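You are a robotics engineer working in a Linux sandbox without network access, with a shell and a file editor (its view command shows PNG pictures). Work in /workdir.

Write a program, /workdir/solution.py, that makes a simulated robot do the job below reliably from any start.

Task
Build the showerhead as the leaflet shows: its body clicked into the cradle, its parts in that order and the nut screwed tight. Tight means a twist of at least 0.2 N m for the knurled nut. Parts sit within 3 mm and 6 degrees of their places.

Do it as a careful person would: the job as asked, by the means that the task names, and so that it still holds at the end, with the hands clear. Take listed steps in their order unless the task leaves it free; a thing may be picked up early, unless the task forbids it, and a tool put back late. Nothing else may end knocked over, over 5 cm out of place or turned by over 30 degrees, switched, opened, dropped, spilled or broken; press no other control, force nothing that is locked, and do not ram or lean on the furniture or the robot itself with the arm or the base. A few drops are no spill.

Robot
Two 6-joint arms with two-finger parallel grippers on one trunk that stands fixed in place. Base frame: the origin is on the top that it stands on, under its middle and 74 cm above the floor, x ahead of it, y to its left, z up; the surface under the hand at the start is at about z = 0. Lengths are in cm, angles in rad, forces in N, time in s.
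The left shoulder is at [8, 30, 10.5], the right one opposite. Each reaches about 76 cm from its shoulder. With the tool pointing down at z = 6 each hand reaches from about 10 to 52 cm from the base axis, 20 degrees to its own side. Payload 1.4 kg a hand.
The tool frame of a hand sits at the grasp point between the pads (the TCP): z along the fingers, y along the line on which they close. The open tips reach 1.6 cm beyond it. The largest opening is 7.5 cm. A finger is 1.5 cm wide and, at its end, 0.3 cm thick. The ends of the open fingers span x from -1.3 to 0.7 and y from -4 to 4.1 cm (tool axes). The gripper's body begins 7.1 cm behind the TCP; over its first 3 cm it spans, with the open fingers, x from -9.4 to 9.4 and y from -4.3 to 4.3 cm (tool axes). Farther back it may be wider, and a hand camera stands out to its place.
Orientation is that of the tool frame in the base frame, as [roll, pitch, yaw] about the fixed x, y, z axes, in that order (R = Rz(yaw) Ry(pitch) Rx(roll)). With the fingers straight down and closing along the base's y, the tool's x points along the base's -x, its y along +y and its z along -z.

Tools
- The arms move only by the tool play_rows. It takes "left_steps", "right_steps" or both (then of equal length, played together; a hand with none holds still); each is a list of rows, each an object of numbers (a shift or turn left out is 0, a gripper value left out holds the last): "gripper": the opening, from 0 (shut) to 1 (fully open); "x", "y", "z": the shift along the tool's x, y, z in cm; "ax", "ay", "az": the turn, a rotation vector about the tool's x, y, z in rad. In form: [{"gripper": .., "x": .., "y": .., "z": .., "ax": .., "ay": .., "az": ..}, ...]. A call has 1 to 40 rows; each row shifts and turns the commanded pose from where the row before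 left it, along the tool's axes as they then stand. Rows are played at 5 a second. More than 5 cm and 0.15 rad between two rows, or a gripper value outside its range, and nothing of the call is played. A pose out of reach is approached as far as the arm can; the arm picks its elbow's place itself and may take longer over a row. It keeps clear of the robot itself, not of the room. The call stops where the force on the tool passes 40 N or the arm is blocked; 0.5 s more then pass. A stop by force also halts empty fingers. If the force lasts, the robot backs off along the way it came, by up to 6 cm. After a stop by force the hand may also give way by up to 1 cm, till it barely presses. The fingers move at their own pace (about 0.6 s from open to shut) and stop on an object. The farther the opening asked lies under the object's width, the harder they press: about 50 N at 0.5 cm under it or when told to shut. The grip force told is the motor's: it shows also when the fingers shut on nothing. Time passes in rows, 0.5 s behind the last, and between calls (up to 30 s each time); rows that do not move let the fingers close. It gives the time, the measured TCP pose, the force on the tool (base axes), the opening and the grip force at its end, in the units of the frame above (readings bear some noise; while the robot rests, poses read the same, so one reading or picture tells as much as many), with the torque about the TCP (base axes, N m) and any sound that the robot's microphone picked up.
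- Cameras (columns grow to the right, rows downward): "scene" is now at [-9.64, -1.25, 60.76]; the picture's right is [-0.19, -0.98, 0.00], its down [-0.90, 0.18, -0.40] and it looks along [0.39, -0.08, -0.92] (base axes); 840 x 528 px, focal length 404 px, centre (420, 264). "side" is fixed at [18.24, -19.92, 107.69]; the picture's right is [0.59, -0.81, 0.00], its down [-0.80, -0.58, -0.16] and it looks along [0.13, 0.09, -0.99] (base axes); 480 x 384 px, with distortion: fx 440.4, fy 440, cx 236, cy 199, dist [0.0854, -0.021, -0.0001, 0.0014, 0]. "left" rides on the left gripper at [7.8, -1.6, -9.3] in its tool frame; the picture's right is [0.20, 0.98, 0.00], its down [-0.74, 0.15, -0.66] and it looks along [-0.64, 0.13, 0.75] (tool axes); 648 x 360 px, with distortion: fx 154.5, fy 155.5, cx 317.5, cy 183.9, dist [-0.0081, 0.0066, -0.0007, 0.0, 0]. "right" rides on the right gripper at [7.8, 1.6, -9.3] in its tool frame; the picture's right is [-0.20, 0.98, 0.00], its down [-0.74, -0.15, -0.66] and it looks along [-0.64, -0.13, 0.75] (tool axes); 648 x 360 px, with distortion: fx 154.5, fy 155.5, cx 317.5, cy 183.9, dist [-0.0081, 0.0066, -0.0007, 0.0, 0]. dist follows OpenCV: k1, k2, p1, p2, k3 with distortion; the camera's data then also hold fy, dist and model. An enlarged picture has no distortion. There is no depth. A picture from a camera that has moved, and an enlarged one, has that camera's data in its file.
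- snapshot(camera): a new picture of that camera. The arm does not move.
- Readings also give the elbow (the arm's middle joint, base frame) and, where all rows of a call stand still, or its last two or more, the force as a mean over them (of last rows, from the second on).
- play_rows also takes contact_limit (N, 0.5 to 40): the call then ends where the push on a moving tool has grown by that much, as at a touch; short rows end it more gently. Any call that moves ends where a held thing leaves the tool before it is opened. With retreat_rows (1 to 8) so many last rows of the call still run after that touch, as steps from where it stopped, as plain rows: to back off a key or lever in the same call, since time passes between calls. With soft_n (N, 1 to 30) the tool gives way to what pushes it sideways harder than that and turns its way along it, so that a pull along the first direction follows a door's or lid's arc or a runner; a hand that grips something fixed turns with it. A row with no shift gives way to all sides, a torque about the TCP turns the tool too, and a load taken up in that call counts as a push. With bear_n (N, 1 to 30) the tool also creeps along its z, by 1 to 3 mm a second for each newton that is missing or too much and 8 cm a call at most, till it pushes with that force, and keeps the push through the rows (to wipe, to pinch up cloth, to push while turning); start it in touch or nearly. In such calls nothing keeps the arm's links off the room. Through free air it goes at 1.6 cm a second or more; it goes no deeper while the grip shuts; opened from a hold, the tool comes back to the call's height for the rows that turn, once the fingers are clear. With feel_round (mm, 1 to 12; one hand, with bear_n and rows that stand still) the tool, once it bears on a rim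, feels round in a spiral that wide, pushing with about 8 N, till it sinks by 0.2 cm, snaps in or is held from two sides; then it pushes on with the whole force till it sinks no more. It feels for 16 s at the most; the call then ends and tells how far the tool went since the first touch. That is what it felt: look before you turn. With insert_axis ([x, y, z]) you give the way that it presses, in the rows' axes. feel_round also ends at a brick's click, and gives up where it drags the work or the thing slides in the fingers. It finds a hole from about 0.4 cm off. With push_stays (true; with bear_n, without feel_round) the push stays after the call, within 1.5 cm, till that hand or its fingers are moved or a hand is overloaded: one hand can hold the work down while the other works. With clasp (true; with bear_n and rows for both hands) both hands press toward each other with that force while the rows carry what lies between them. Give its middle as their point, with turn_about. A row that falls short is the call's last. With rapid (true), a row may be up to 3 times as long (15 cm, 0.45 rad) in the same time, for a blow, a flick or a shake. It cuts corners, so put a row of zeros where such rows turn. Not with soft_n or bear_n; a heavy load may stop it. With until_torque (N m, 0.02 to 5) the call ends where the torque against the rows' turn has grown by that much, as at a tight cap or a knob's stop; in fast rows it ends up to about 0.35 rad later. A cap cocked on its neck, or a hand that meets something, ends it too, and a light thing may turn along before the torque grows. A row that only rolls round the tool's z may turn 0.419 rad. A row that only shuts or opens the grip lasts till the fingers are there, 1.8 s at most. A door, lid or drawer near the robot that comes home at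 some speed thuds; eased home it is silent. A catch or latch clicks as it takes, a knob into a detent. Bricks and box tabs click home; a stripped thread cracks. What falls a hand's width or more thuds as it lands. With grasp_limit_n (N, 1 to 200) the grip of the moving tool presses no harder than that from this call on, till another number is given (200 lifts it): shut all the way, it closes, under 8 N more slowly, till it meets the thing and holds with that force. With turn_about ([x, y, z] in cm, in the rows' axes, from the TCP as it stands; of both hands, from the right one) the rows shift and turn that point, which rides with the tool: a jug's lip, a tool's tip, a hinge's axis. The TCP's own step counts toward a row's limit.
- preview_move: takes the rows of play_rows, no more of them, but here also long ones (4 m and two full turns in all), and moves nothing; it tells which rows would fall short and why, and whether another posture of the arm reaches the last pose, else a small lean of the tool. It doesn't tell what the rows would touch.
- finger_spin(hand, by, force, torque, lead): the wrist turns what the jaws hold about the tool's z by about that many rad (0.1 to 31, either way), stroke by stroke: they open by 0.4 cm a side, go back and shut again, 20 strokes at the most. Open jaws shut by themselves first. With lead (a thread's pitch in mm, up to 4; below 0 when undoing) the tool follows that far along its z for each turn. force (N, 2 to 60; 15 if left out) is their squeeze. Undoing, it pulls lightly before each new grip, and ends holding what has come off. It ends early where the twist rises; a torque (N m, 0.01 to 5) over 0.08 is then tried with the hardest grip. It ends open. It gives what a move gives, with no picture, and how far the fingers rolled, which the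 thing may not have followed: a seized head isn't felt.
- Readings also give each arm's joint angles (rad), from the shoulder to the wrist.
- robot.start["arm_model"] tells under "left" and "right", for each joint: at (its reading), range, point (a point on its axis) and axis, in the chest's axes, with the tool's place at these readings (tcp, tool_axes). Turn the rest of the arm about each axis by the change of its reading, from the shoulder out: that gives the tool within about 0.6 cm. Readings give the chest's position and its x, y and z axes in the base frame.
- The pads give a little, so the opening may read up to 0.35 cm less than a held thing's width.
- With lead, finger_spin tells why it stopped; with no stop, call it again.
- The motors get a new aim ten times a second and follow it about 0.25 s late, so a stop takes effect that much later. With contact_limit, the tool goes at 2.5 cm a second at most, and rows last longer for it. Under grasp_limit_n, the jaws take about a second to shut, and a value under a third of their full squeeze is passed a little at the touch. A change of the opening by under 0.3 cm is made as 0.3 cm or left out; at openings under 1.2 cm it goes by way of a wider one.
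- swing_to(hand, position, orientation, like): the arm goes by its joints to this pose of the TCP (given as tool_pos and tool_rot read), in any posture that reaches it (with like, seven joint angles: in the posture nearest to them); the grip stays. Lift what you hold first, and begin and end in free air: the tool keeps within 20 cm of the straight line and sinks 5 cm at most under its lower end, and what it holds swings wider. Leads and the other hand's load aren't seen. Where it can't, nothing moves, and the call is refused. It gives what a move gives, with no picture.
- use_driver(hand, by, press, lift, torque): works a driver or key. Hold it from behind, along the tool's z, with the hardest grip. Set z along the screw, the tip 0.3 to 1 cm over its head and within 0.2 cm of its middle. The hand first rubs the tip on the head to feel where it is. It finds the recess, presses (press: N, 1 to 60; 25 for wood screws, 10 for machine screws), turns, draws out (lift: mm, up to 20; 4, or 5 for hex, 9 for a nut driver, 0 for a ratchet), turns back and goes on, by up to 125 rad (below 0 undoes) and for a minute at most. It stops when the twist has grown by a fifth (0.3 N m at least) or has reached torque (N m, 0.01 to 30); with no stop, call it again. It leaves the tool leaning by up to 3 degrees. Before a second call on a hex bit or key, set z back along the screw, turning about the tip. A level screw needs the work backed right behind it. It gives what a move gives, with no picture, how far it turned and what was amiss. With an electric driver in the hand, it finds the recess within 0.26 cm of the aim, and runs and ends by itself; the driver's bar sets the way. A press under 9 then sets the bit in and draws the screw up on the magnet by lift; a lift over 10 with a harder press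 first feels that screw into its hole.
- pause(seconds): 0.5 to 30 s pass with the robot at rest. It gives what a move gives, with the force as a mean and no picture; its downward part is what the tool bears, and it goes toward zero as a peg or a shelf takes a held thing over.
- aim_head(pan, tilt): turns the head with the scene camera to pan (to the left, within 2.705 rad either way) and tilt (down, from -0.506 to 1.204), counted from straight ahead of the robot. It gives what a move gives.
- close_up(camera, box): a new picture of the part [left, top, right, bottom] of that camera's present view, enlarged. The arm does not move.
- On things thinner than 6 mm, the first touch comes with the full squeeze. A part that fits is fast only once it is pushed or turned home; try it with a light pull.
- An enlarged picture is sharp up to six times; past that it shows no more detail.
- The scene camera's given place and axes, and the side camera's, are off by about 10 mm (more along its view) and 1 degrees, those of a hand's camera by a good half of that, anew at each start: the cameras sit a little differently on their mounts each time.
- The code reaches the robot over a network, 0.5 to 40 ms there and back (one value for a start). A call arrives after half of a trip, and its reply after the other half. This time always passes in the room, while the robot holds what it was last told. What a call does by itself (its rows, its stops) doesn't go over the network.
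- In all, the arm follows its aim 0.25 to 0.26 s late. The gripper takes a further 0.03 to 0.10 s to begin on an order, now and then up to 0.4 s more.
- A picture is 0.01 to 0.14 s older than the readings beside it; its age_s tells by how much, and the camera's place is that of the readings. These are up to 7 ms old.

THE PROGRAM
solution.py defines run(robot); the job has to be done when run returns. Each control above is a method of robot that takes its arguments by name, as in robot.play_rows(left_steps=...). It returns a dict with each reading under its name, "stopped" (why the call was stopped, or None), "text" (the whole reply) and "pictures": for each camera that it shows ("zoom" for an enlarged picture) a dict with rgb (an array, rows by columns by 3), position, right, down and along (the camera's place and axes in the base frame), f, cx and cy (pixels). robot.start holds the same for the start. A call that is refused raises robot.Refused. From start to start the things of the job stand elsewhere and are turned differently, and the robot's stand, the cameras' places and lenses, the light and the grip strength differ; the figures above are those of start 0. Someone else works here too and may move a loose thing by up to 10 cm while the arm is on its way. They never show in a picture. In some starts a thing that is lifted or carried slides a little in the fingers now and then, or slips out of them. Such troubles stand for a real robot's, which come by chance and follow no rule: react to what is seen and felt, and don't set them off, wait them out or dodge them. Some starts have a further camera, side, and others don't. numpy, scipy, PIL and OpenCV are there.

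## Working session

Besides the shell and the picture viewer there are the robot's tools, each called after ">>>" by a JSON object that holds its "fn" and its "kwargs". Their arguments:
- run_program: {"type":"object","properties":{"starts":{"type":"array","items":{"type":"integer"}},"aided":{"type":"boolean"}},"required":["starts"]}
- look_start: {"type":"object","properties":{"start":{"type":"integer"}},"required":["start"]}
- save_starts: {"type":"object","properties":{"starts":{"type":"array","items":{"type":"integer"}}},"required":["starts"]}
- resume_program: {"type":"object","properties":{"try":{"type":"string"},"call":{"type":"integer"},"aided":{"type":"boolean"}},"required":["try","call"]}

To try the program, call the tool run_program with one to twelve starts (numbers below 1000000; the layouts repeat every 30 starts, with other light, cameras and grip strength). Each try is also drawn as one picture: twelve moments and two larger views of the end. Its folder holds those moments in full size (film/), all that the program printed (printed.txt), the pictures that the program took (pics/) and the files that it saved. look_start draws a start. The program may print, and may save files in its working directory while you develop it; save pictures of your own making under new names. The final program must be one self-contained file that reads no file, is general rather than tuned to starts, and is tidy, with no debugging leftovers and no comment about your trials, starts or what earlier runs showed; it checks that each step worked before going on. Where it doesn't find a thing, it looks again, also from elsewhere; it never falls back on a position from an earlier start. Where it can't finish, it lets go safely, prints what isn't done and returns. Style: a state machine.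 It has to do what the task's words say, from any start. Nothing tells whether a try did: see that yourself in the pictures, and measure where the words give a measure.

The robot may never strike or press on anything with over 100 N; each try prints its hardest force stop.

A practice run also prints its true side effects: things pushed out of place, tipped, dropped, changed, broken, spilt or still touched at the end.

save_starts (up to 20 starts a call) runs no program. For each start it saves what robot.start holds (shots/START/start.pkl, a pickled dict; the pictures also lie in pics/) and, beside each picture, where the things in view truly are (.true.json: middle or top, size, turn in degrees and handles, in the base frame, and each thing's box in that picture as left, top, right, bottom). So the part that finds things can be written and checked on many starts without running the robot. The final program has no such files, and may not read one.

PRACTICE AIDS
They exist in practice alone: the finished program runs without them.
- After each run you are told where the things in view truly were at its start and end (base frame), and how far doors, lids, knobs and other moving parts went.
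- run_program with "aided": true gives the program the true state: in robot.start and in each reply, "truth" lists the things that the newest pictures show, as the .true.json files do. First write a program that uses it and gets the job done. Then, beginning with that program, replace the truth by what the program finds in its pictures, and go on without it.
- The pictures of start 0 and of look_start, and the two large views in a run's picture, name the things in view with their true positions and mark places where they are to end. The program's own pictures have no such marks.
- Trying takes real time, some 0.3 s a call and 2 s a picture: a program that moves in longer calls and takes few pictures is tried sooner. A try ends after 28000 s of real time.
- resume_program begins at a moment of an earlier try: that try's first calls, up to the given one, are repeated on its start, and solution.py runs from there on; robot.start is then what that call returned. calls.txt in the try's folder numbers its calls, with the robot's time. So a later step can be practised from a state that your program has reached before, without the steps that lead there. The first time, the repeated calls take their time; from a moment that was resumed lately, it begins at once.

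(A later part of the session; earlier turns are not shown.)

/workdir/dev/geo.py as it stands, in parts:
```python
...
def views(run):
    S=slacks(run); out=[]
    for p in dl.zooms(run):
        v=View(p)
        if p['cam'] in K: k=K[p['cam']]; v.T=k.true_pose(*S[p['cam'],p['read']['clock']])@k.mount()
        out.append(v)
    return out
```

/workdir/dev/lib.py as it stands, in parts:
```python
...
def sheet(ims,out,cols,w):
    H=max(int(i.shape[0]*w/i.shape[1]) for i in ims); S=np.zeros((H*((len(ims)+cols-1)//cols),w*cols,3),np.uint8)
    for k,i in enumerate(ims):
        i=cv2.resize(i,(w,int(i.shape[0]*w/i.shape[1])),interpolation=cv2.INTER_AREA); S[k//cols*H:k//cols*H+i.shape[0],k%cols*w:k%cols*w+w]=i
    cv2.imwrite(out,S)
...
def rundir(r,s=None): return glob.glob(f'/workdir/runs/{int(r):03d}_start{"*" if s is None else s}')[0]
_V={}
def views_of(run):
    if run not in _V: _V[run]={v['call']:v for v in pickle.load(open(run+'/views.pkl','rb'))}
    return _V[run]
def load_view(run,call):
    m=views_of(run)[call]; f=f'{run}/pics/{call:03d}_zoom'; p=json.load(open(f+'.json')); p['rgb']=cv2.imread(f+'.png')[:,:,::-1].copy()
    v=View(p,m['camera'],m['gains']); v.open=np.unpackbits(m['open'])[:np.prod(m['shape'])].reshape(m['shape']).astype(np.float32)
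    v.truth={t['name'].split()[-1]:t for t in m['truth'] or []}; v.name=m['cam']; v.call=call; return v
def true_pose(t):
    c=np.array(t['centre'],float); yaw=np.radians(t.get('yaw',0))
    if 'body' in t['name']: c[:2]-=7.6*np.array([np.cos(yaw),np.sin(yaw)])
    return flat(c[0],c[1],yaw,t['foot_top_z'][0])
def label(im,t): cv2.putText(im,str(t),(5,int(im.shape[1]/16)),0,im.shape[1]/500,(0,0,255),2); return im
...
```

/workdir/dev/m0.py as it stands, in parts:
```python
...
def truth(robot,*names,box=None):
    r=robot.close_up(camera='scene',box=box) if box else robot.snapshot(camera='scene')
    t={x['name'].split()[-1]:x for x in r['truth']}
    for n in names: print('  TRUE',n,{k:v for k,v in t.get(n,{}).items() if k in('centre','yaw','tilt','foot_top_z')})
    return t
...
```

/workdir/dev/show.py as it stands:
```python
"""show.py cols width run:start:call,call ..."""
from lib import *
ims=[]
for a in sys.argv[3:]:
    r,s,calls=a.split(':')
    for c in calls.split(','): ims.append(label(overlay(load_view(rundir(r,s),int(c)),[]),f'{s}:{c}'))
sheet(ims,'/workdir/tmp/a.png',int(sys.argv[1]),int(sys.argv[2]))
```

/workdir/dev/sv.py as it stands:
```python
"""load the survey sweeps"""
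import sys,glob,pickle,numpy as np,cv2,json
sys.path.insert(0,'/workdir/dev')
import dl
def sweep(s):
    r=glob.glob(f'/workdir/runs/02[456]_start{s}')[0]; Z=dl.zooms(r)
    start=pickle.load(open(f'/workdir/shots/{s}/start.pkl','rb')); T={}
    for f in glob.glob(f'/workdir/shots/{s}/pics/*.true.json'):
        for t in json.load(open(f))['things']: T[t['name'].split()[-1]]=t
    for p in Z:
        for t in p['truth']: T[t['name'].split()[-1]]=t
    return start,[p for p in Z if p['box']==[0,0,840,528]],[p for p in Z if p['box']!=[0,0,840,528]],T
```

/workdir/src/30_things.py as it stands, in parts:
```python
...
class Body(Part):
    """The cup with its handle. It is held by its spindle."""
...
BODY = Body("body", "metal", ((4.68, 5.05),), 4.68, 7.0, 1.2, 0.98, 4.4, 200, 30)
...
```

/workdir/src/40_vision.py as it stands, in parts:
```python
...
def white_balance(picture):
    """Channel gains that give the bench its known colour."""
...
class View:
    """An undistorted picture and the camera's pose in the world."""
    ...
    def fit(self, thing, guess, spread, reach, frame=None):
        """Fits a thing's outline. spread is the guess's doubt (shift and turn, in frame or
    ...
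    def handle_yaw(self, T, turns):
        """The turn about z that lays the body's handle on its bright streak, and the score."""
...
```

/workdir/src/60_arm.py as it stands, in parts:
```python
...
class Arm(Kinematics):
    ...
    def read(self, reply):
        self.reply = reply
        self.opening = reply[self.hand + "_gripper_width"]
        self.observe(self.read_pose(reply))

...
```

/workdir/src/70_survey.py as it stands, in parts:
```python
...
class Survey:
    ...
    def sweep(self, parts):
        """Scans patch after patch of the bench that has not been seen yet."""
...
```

View /workdir/tmp/a.png

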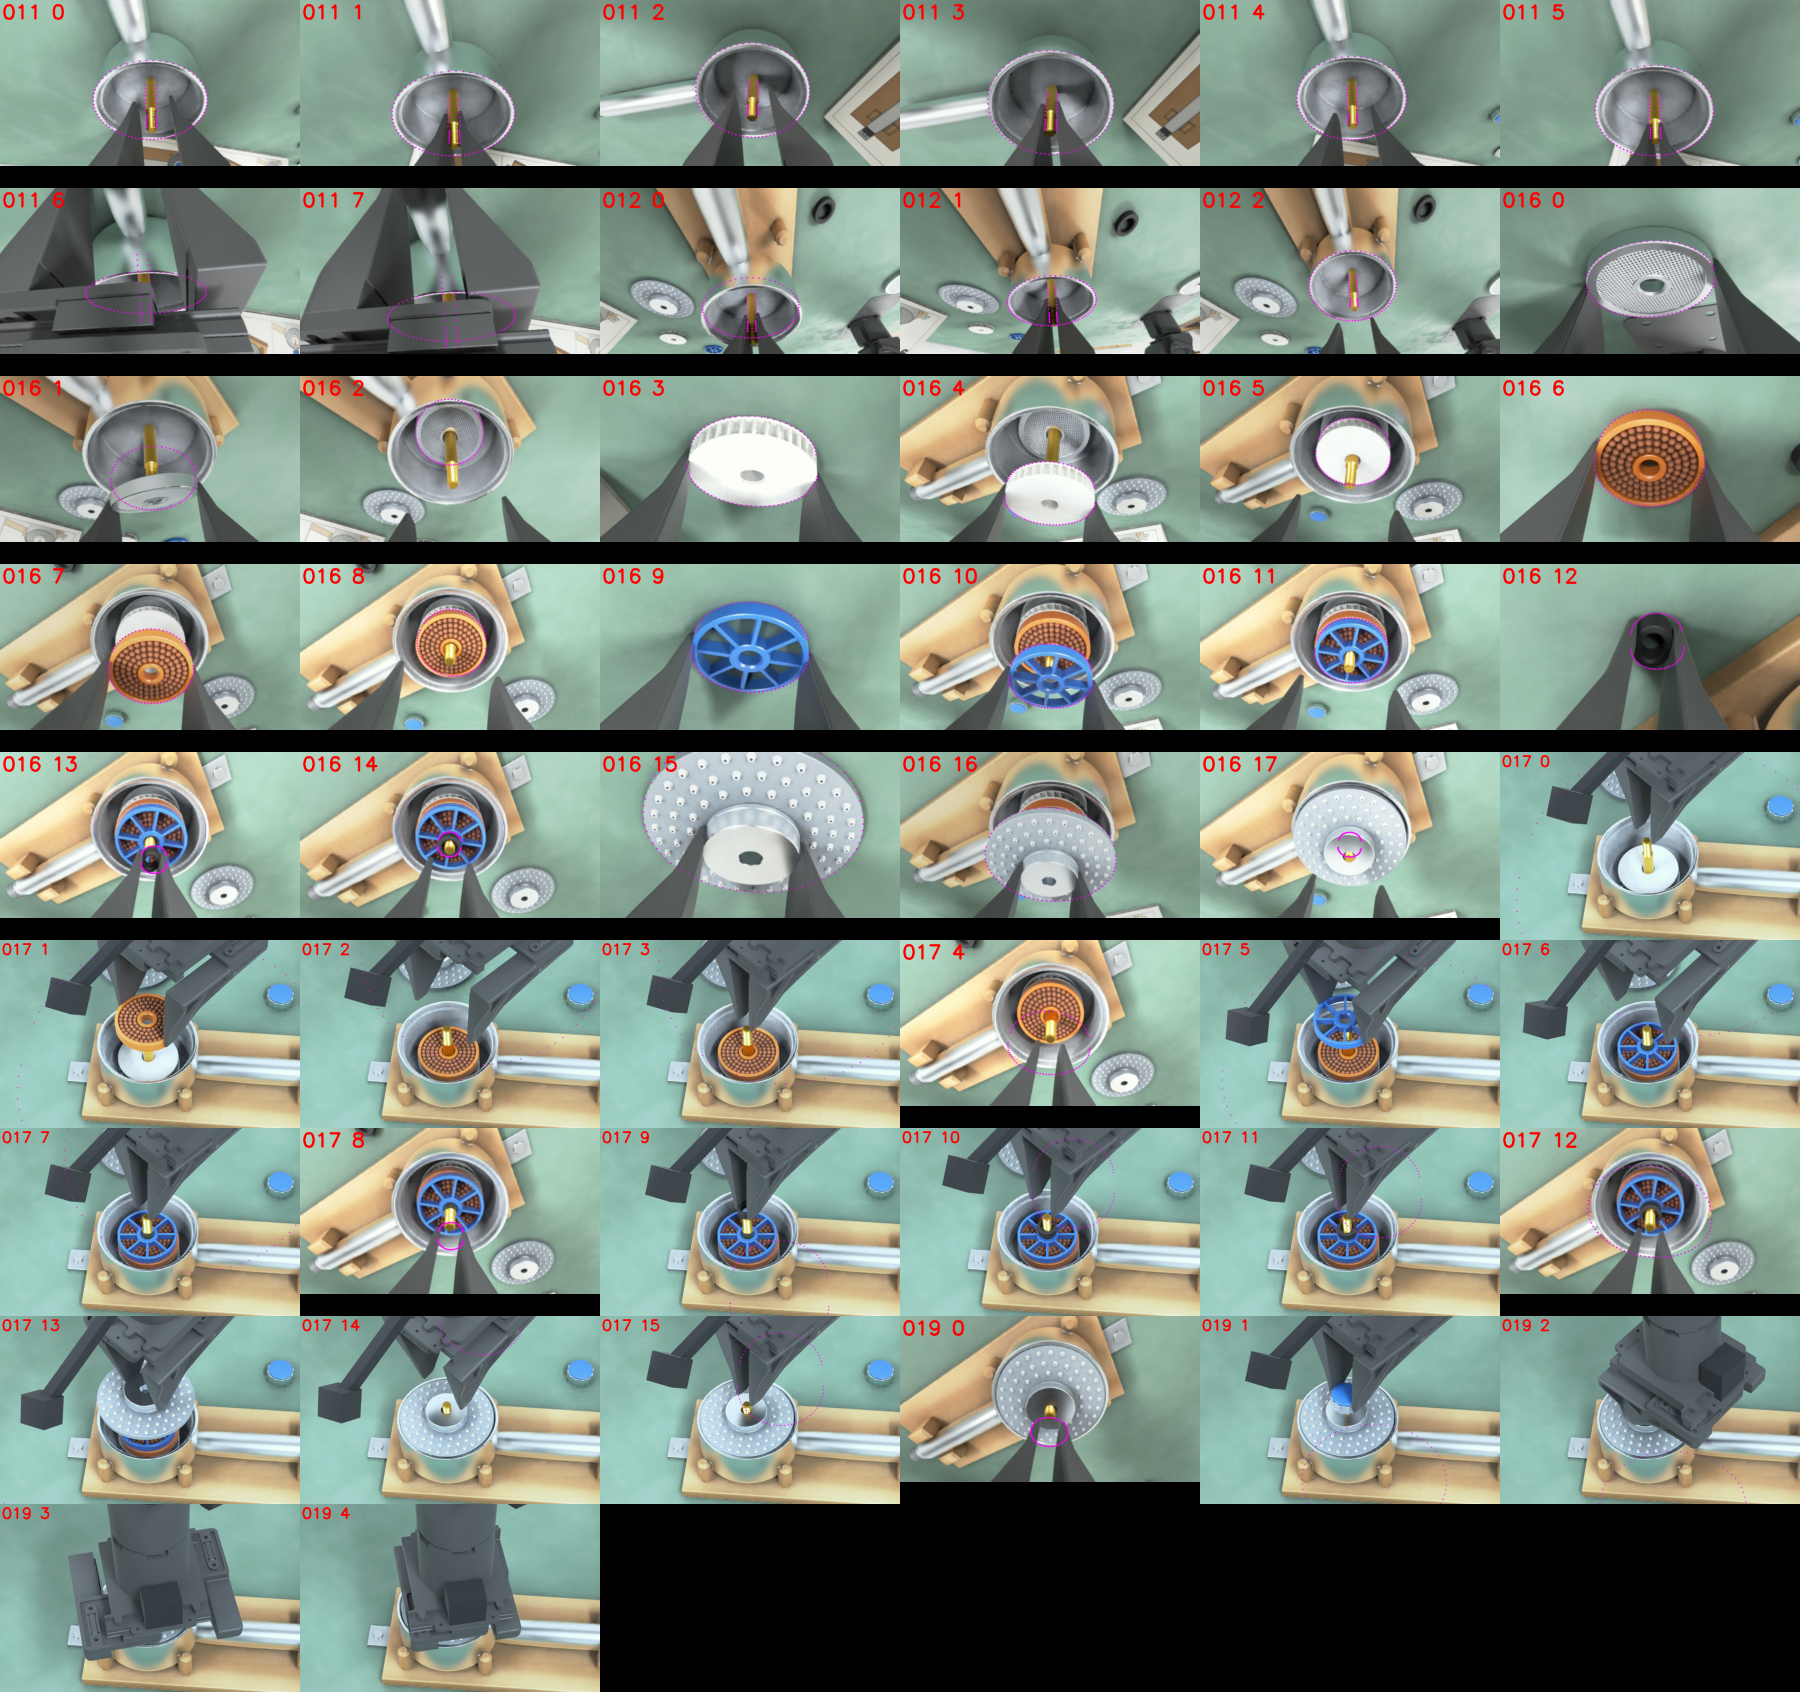

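```bash
cd /workdir; rm tmp/a.png; ls runs/027_start14/pics | grep png | tr '\n' ' ' | cut -c1-700; echo; sed -n 1,8p runs/027_start14/calls.txt | cut -c1-150; sed -n 38,44p runs/027_start14/calls.txt | cut -c1-150; cd dev; python -c "
from lib import *
print(list(views_of(rundir(27,14))))"
```

```text
000_left.png 000_right.png 000_scene.png 000_side.png 004_zoom.png 006_zoom.png 009_zoom.png 011_zoom.png 012_zoom.png 014_zoom.png 015_zoom.png 018_zoom.png 019_zoom.png 021_zoom.png 022_zoom.png 024_zoom.png 025_zoom.png 027_zoom.png 028_zoom.png 031_zoom.png 033_zoom.png 035_zoom.png 038_zoom.png 039_zoom.png 044_zoom.png 045_zoom.png 046_zoom.png 047_zoom.png 048_zoom.png 049_zoom.png 050_zoom.png 051_zoom.png 052_zoom.png 053_zoom.png 055_zoom.png 056_zoom.png 057_zoom.png 058_zoom.png 059_zoom.png 060_zoom.png 061_zoom.png 062_zoom.png 063_zoom.png 064_zoom.png 065_zoom.png 066_zoom.png 067_zoom.png 070_zoom.png 071_zoom.png 072_zoom.png 073_zoom.png 074_zoom.png 075_zoom.png 076_zoom.

1 0.8 s swing_to
2 1.5 s swing_to
3 2.9 s aim_head
4 2.9 s close_up
5 4.7 s aim_head
6 4.7 s close_up
7 7.4 s aim_head
8 7.4 s close_up
38 37.4 s aim_head
39 37.4 s close_up
40 37.4 s close_up
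41 37.5 s close_up
42 37.5 s close_up
43 37.6 s close_up
44 37.6 s close_up
[4, 6, 8, 10, 11, 13, 14, 16, 17, 19, 20, 22, 23, 25, 26, 28, 30, 32, 34, 35, 39, 40, 41, 42, 43, 44, 45, 46, 47, 48, 50, 51, 52, 53, 54, 55, 56, 57, 58, 59, 60, 61, 62, 64, 65, 66, 67, 68, 69, 70, 72, 73, 74, 75, 77, 78, 79, 81, 82, 83, 84, 85, 87, 88, 90, 91, 92, 93, 94, 96, 97, 99, 100, 101, 103, 104, 105, 106, 108, 109, 110]
```

```bash
cd /workdir/dev; python - <<'EOF'
p='lib.py'; s=open(p).read()
s=s.replace("""    if run not in _V: _V[run]={v['call']:v for v in pickle.load(open(run+'/views.pkl','rb'))}
""","""    if run not in _V:
        _V[run]={v['call']:v for v in pickle.load(open(run+'/views.pkl','rb'))}
        calls=[i for i,e in enumerate(pickle.load(open(run+'/log.pkl','rb'))) if e[0]=='close_up']
        files=sorted(glob.glob(run+'/pics/*_zoom.png'),key=lambda f:int(os.path.basename(f).split('_')[0]))
        for c,f in zip(calls[::-1],files[::-1]):
            if c in _V[run]: _V[run][c]['file']=f[:-4]
""").replace("f=f'{run}/pics/{call:03d}_zoom'","f=m['file']")
open(p,'w').write(s)
EOF
python show.py 3 520 27:0:59,117 27:13:64 27:14:40,51,82 && du -sh /workdir/runs; df -h /workdir | tail -1
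```

```text
938M	/workdir/runs
/dev/vda        252G  2.7G   79G   4% /
```

View /workdir/tmp/a.png

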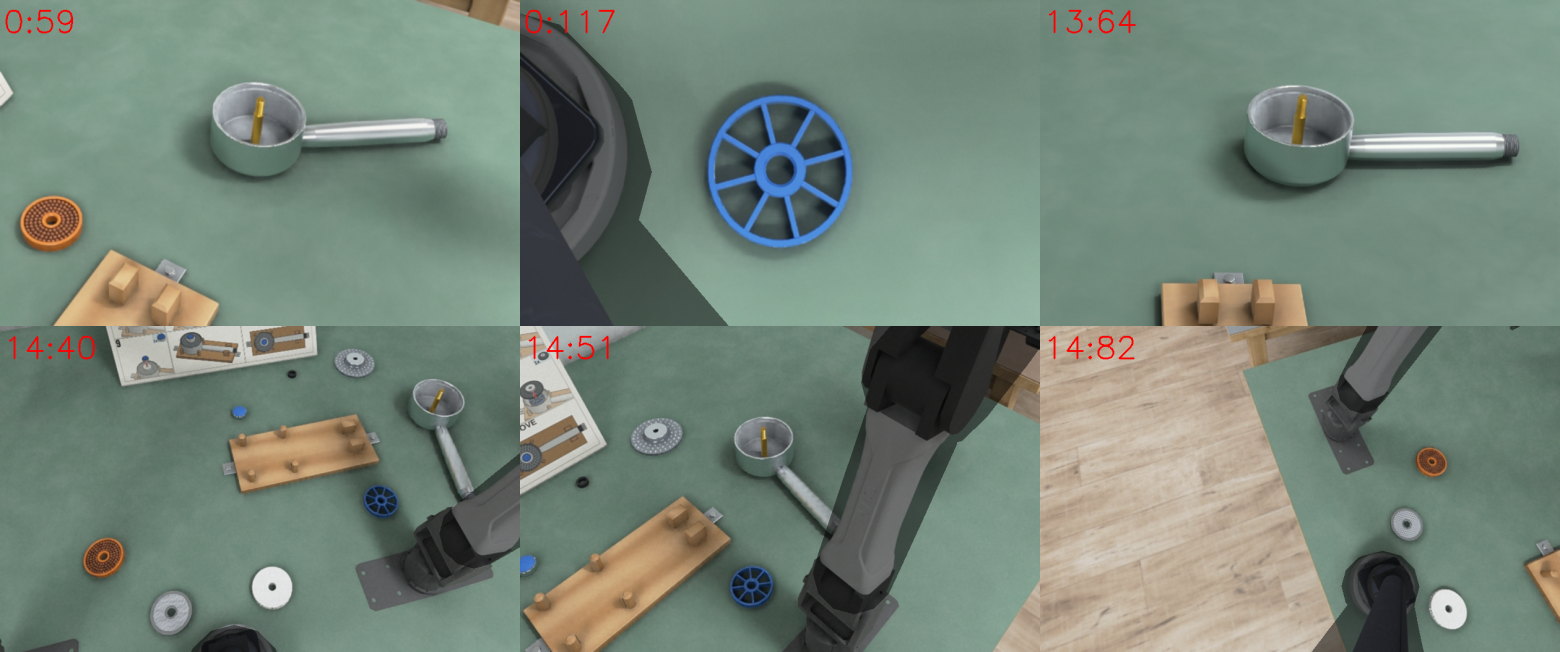

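```bash
cd /workdir/dev; rm ../tmp/a.png; cat > t6.py <<'EOF'
from lib import *
L=pickle.load(open('/workdir/tmp/lay.pkl','rb')); H=pickle.load(open('/workdir/tmp/hv.pkl','rb')); st=pickle.load(open('/workdir/shots/1/start.pkl','rb'))
cases=[]
for i in range(0,42,3):
    p=H['009'][i]; v=View(p,p['T'],white_balance(st['pictures']['right'])); T=true_pose([t for t in p['truth'] if 'body' in t['name']][0])
    cases.append((v,v.fit(BODY,T,[.5,.5,.15,.005,.005,0],.7).pose))
for r,s,c in((27,0,59),(27,13,64),(27,14,53)):
    v=load_view(rundir(r,s),c); cases.append((v,v.fit(BODY,true_pose(v.truth['body']),[.5,.5,.15,.005,.005,0],.7).pose))
for h in(1.3,1.5,1.7):
    Body.HANDLE=(4.7,19.9,h,1.3)
    print(h,np.array([np.degrees(v.handle_yaw(T,np.arange(-.4,.4,.01))[0]) for v,T in cases]).round(1))
print(np.array([v.handle_yaw(T,np.arange(-.4,.4,.01))[1] for v,T in cases]))
ims=[]
for s in (14,2,0,13,21,17):
    start,F,Z,T=sweep(s); ims+=[label(F[i]['rgb'][:,:,::-1].copy(),f'{s} {i}') for i in (3,1,2,4)]
sheet(ims,'/workdir/tmp/a.png',4,330)
EOF
python t6.py
```

```text
1.3 [-0.3 -0.3 -0.3 -0.3 -0.3 -0.3  0.   0.   0.   0.   0.  -0.3 -0.6 -0.3 -0.3 -0.9 -0.3]
1.5 [-0.9 -1.1 -1.1 -1.1 -1.1 -1.4 -0.9 -0.6 -0.6 -0.6 -0.6 -1.4 -1.1 -1.4 -0.9 -2.3 -0.9]
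1.7 [-1.4 -2.3 -2.  -1.7 -1.7 -2.  -1.7 -0.6 -1.4 -1.1 -1.4 -2.  -1.7 -2.6 -2.  -3.4 -1.4]
[0.97 0.97 0.97 0.98 0.97 0.97 0.98 1.   0.97 0.99 0.99 0.96 0.98 0.96 0.98 0.97 0.97]
```

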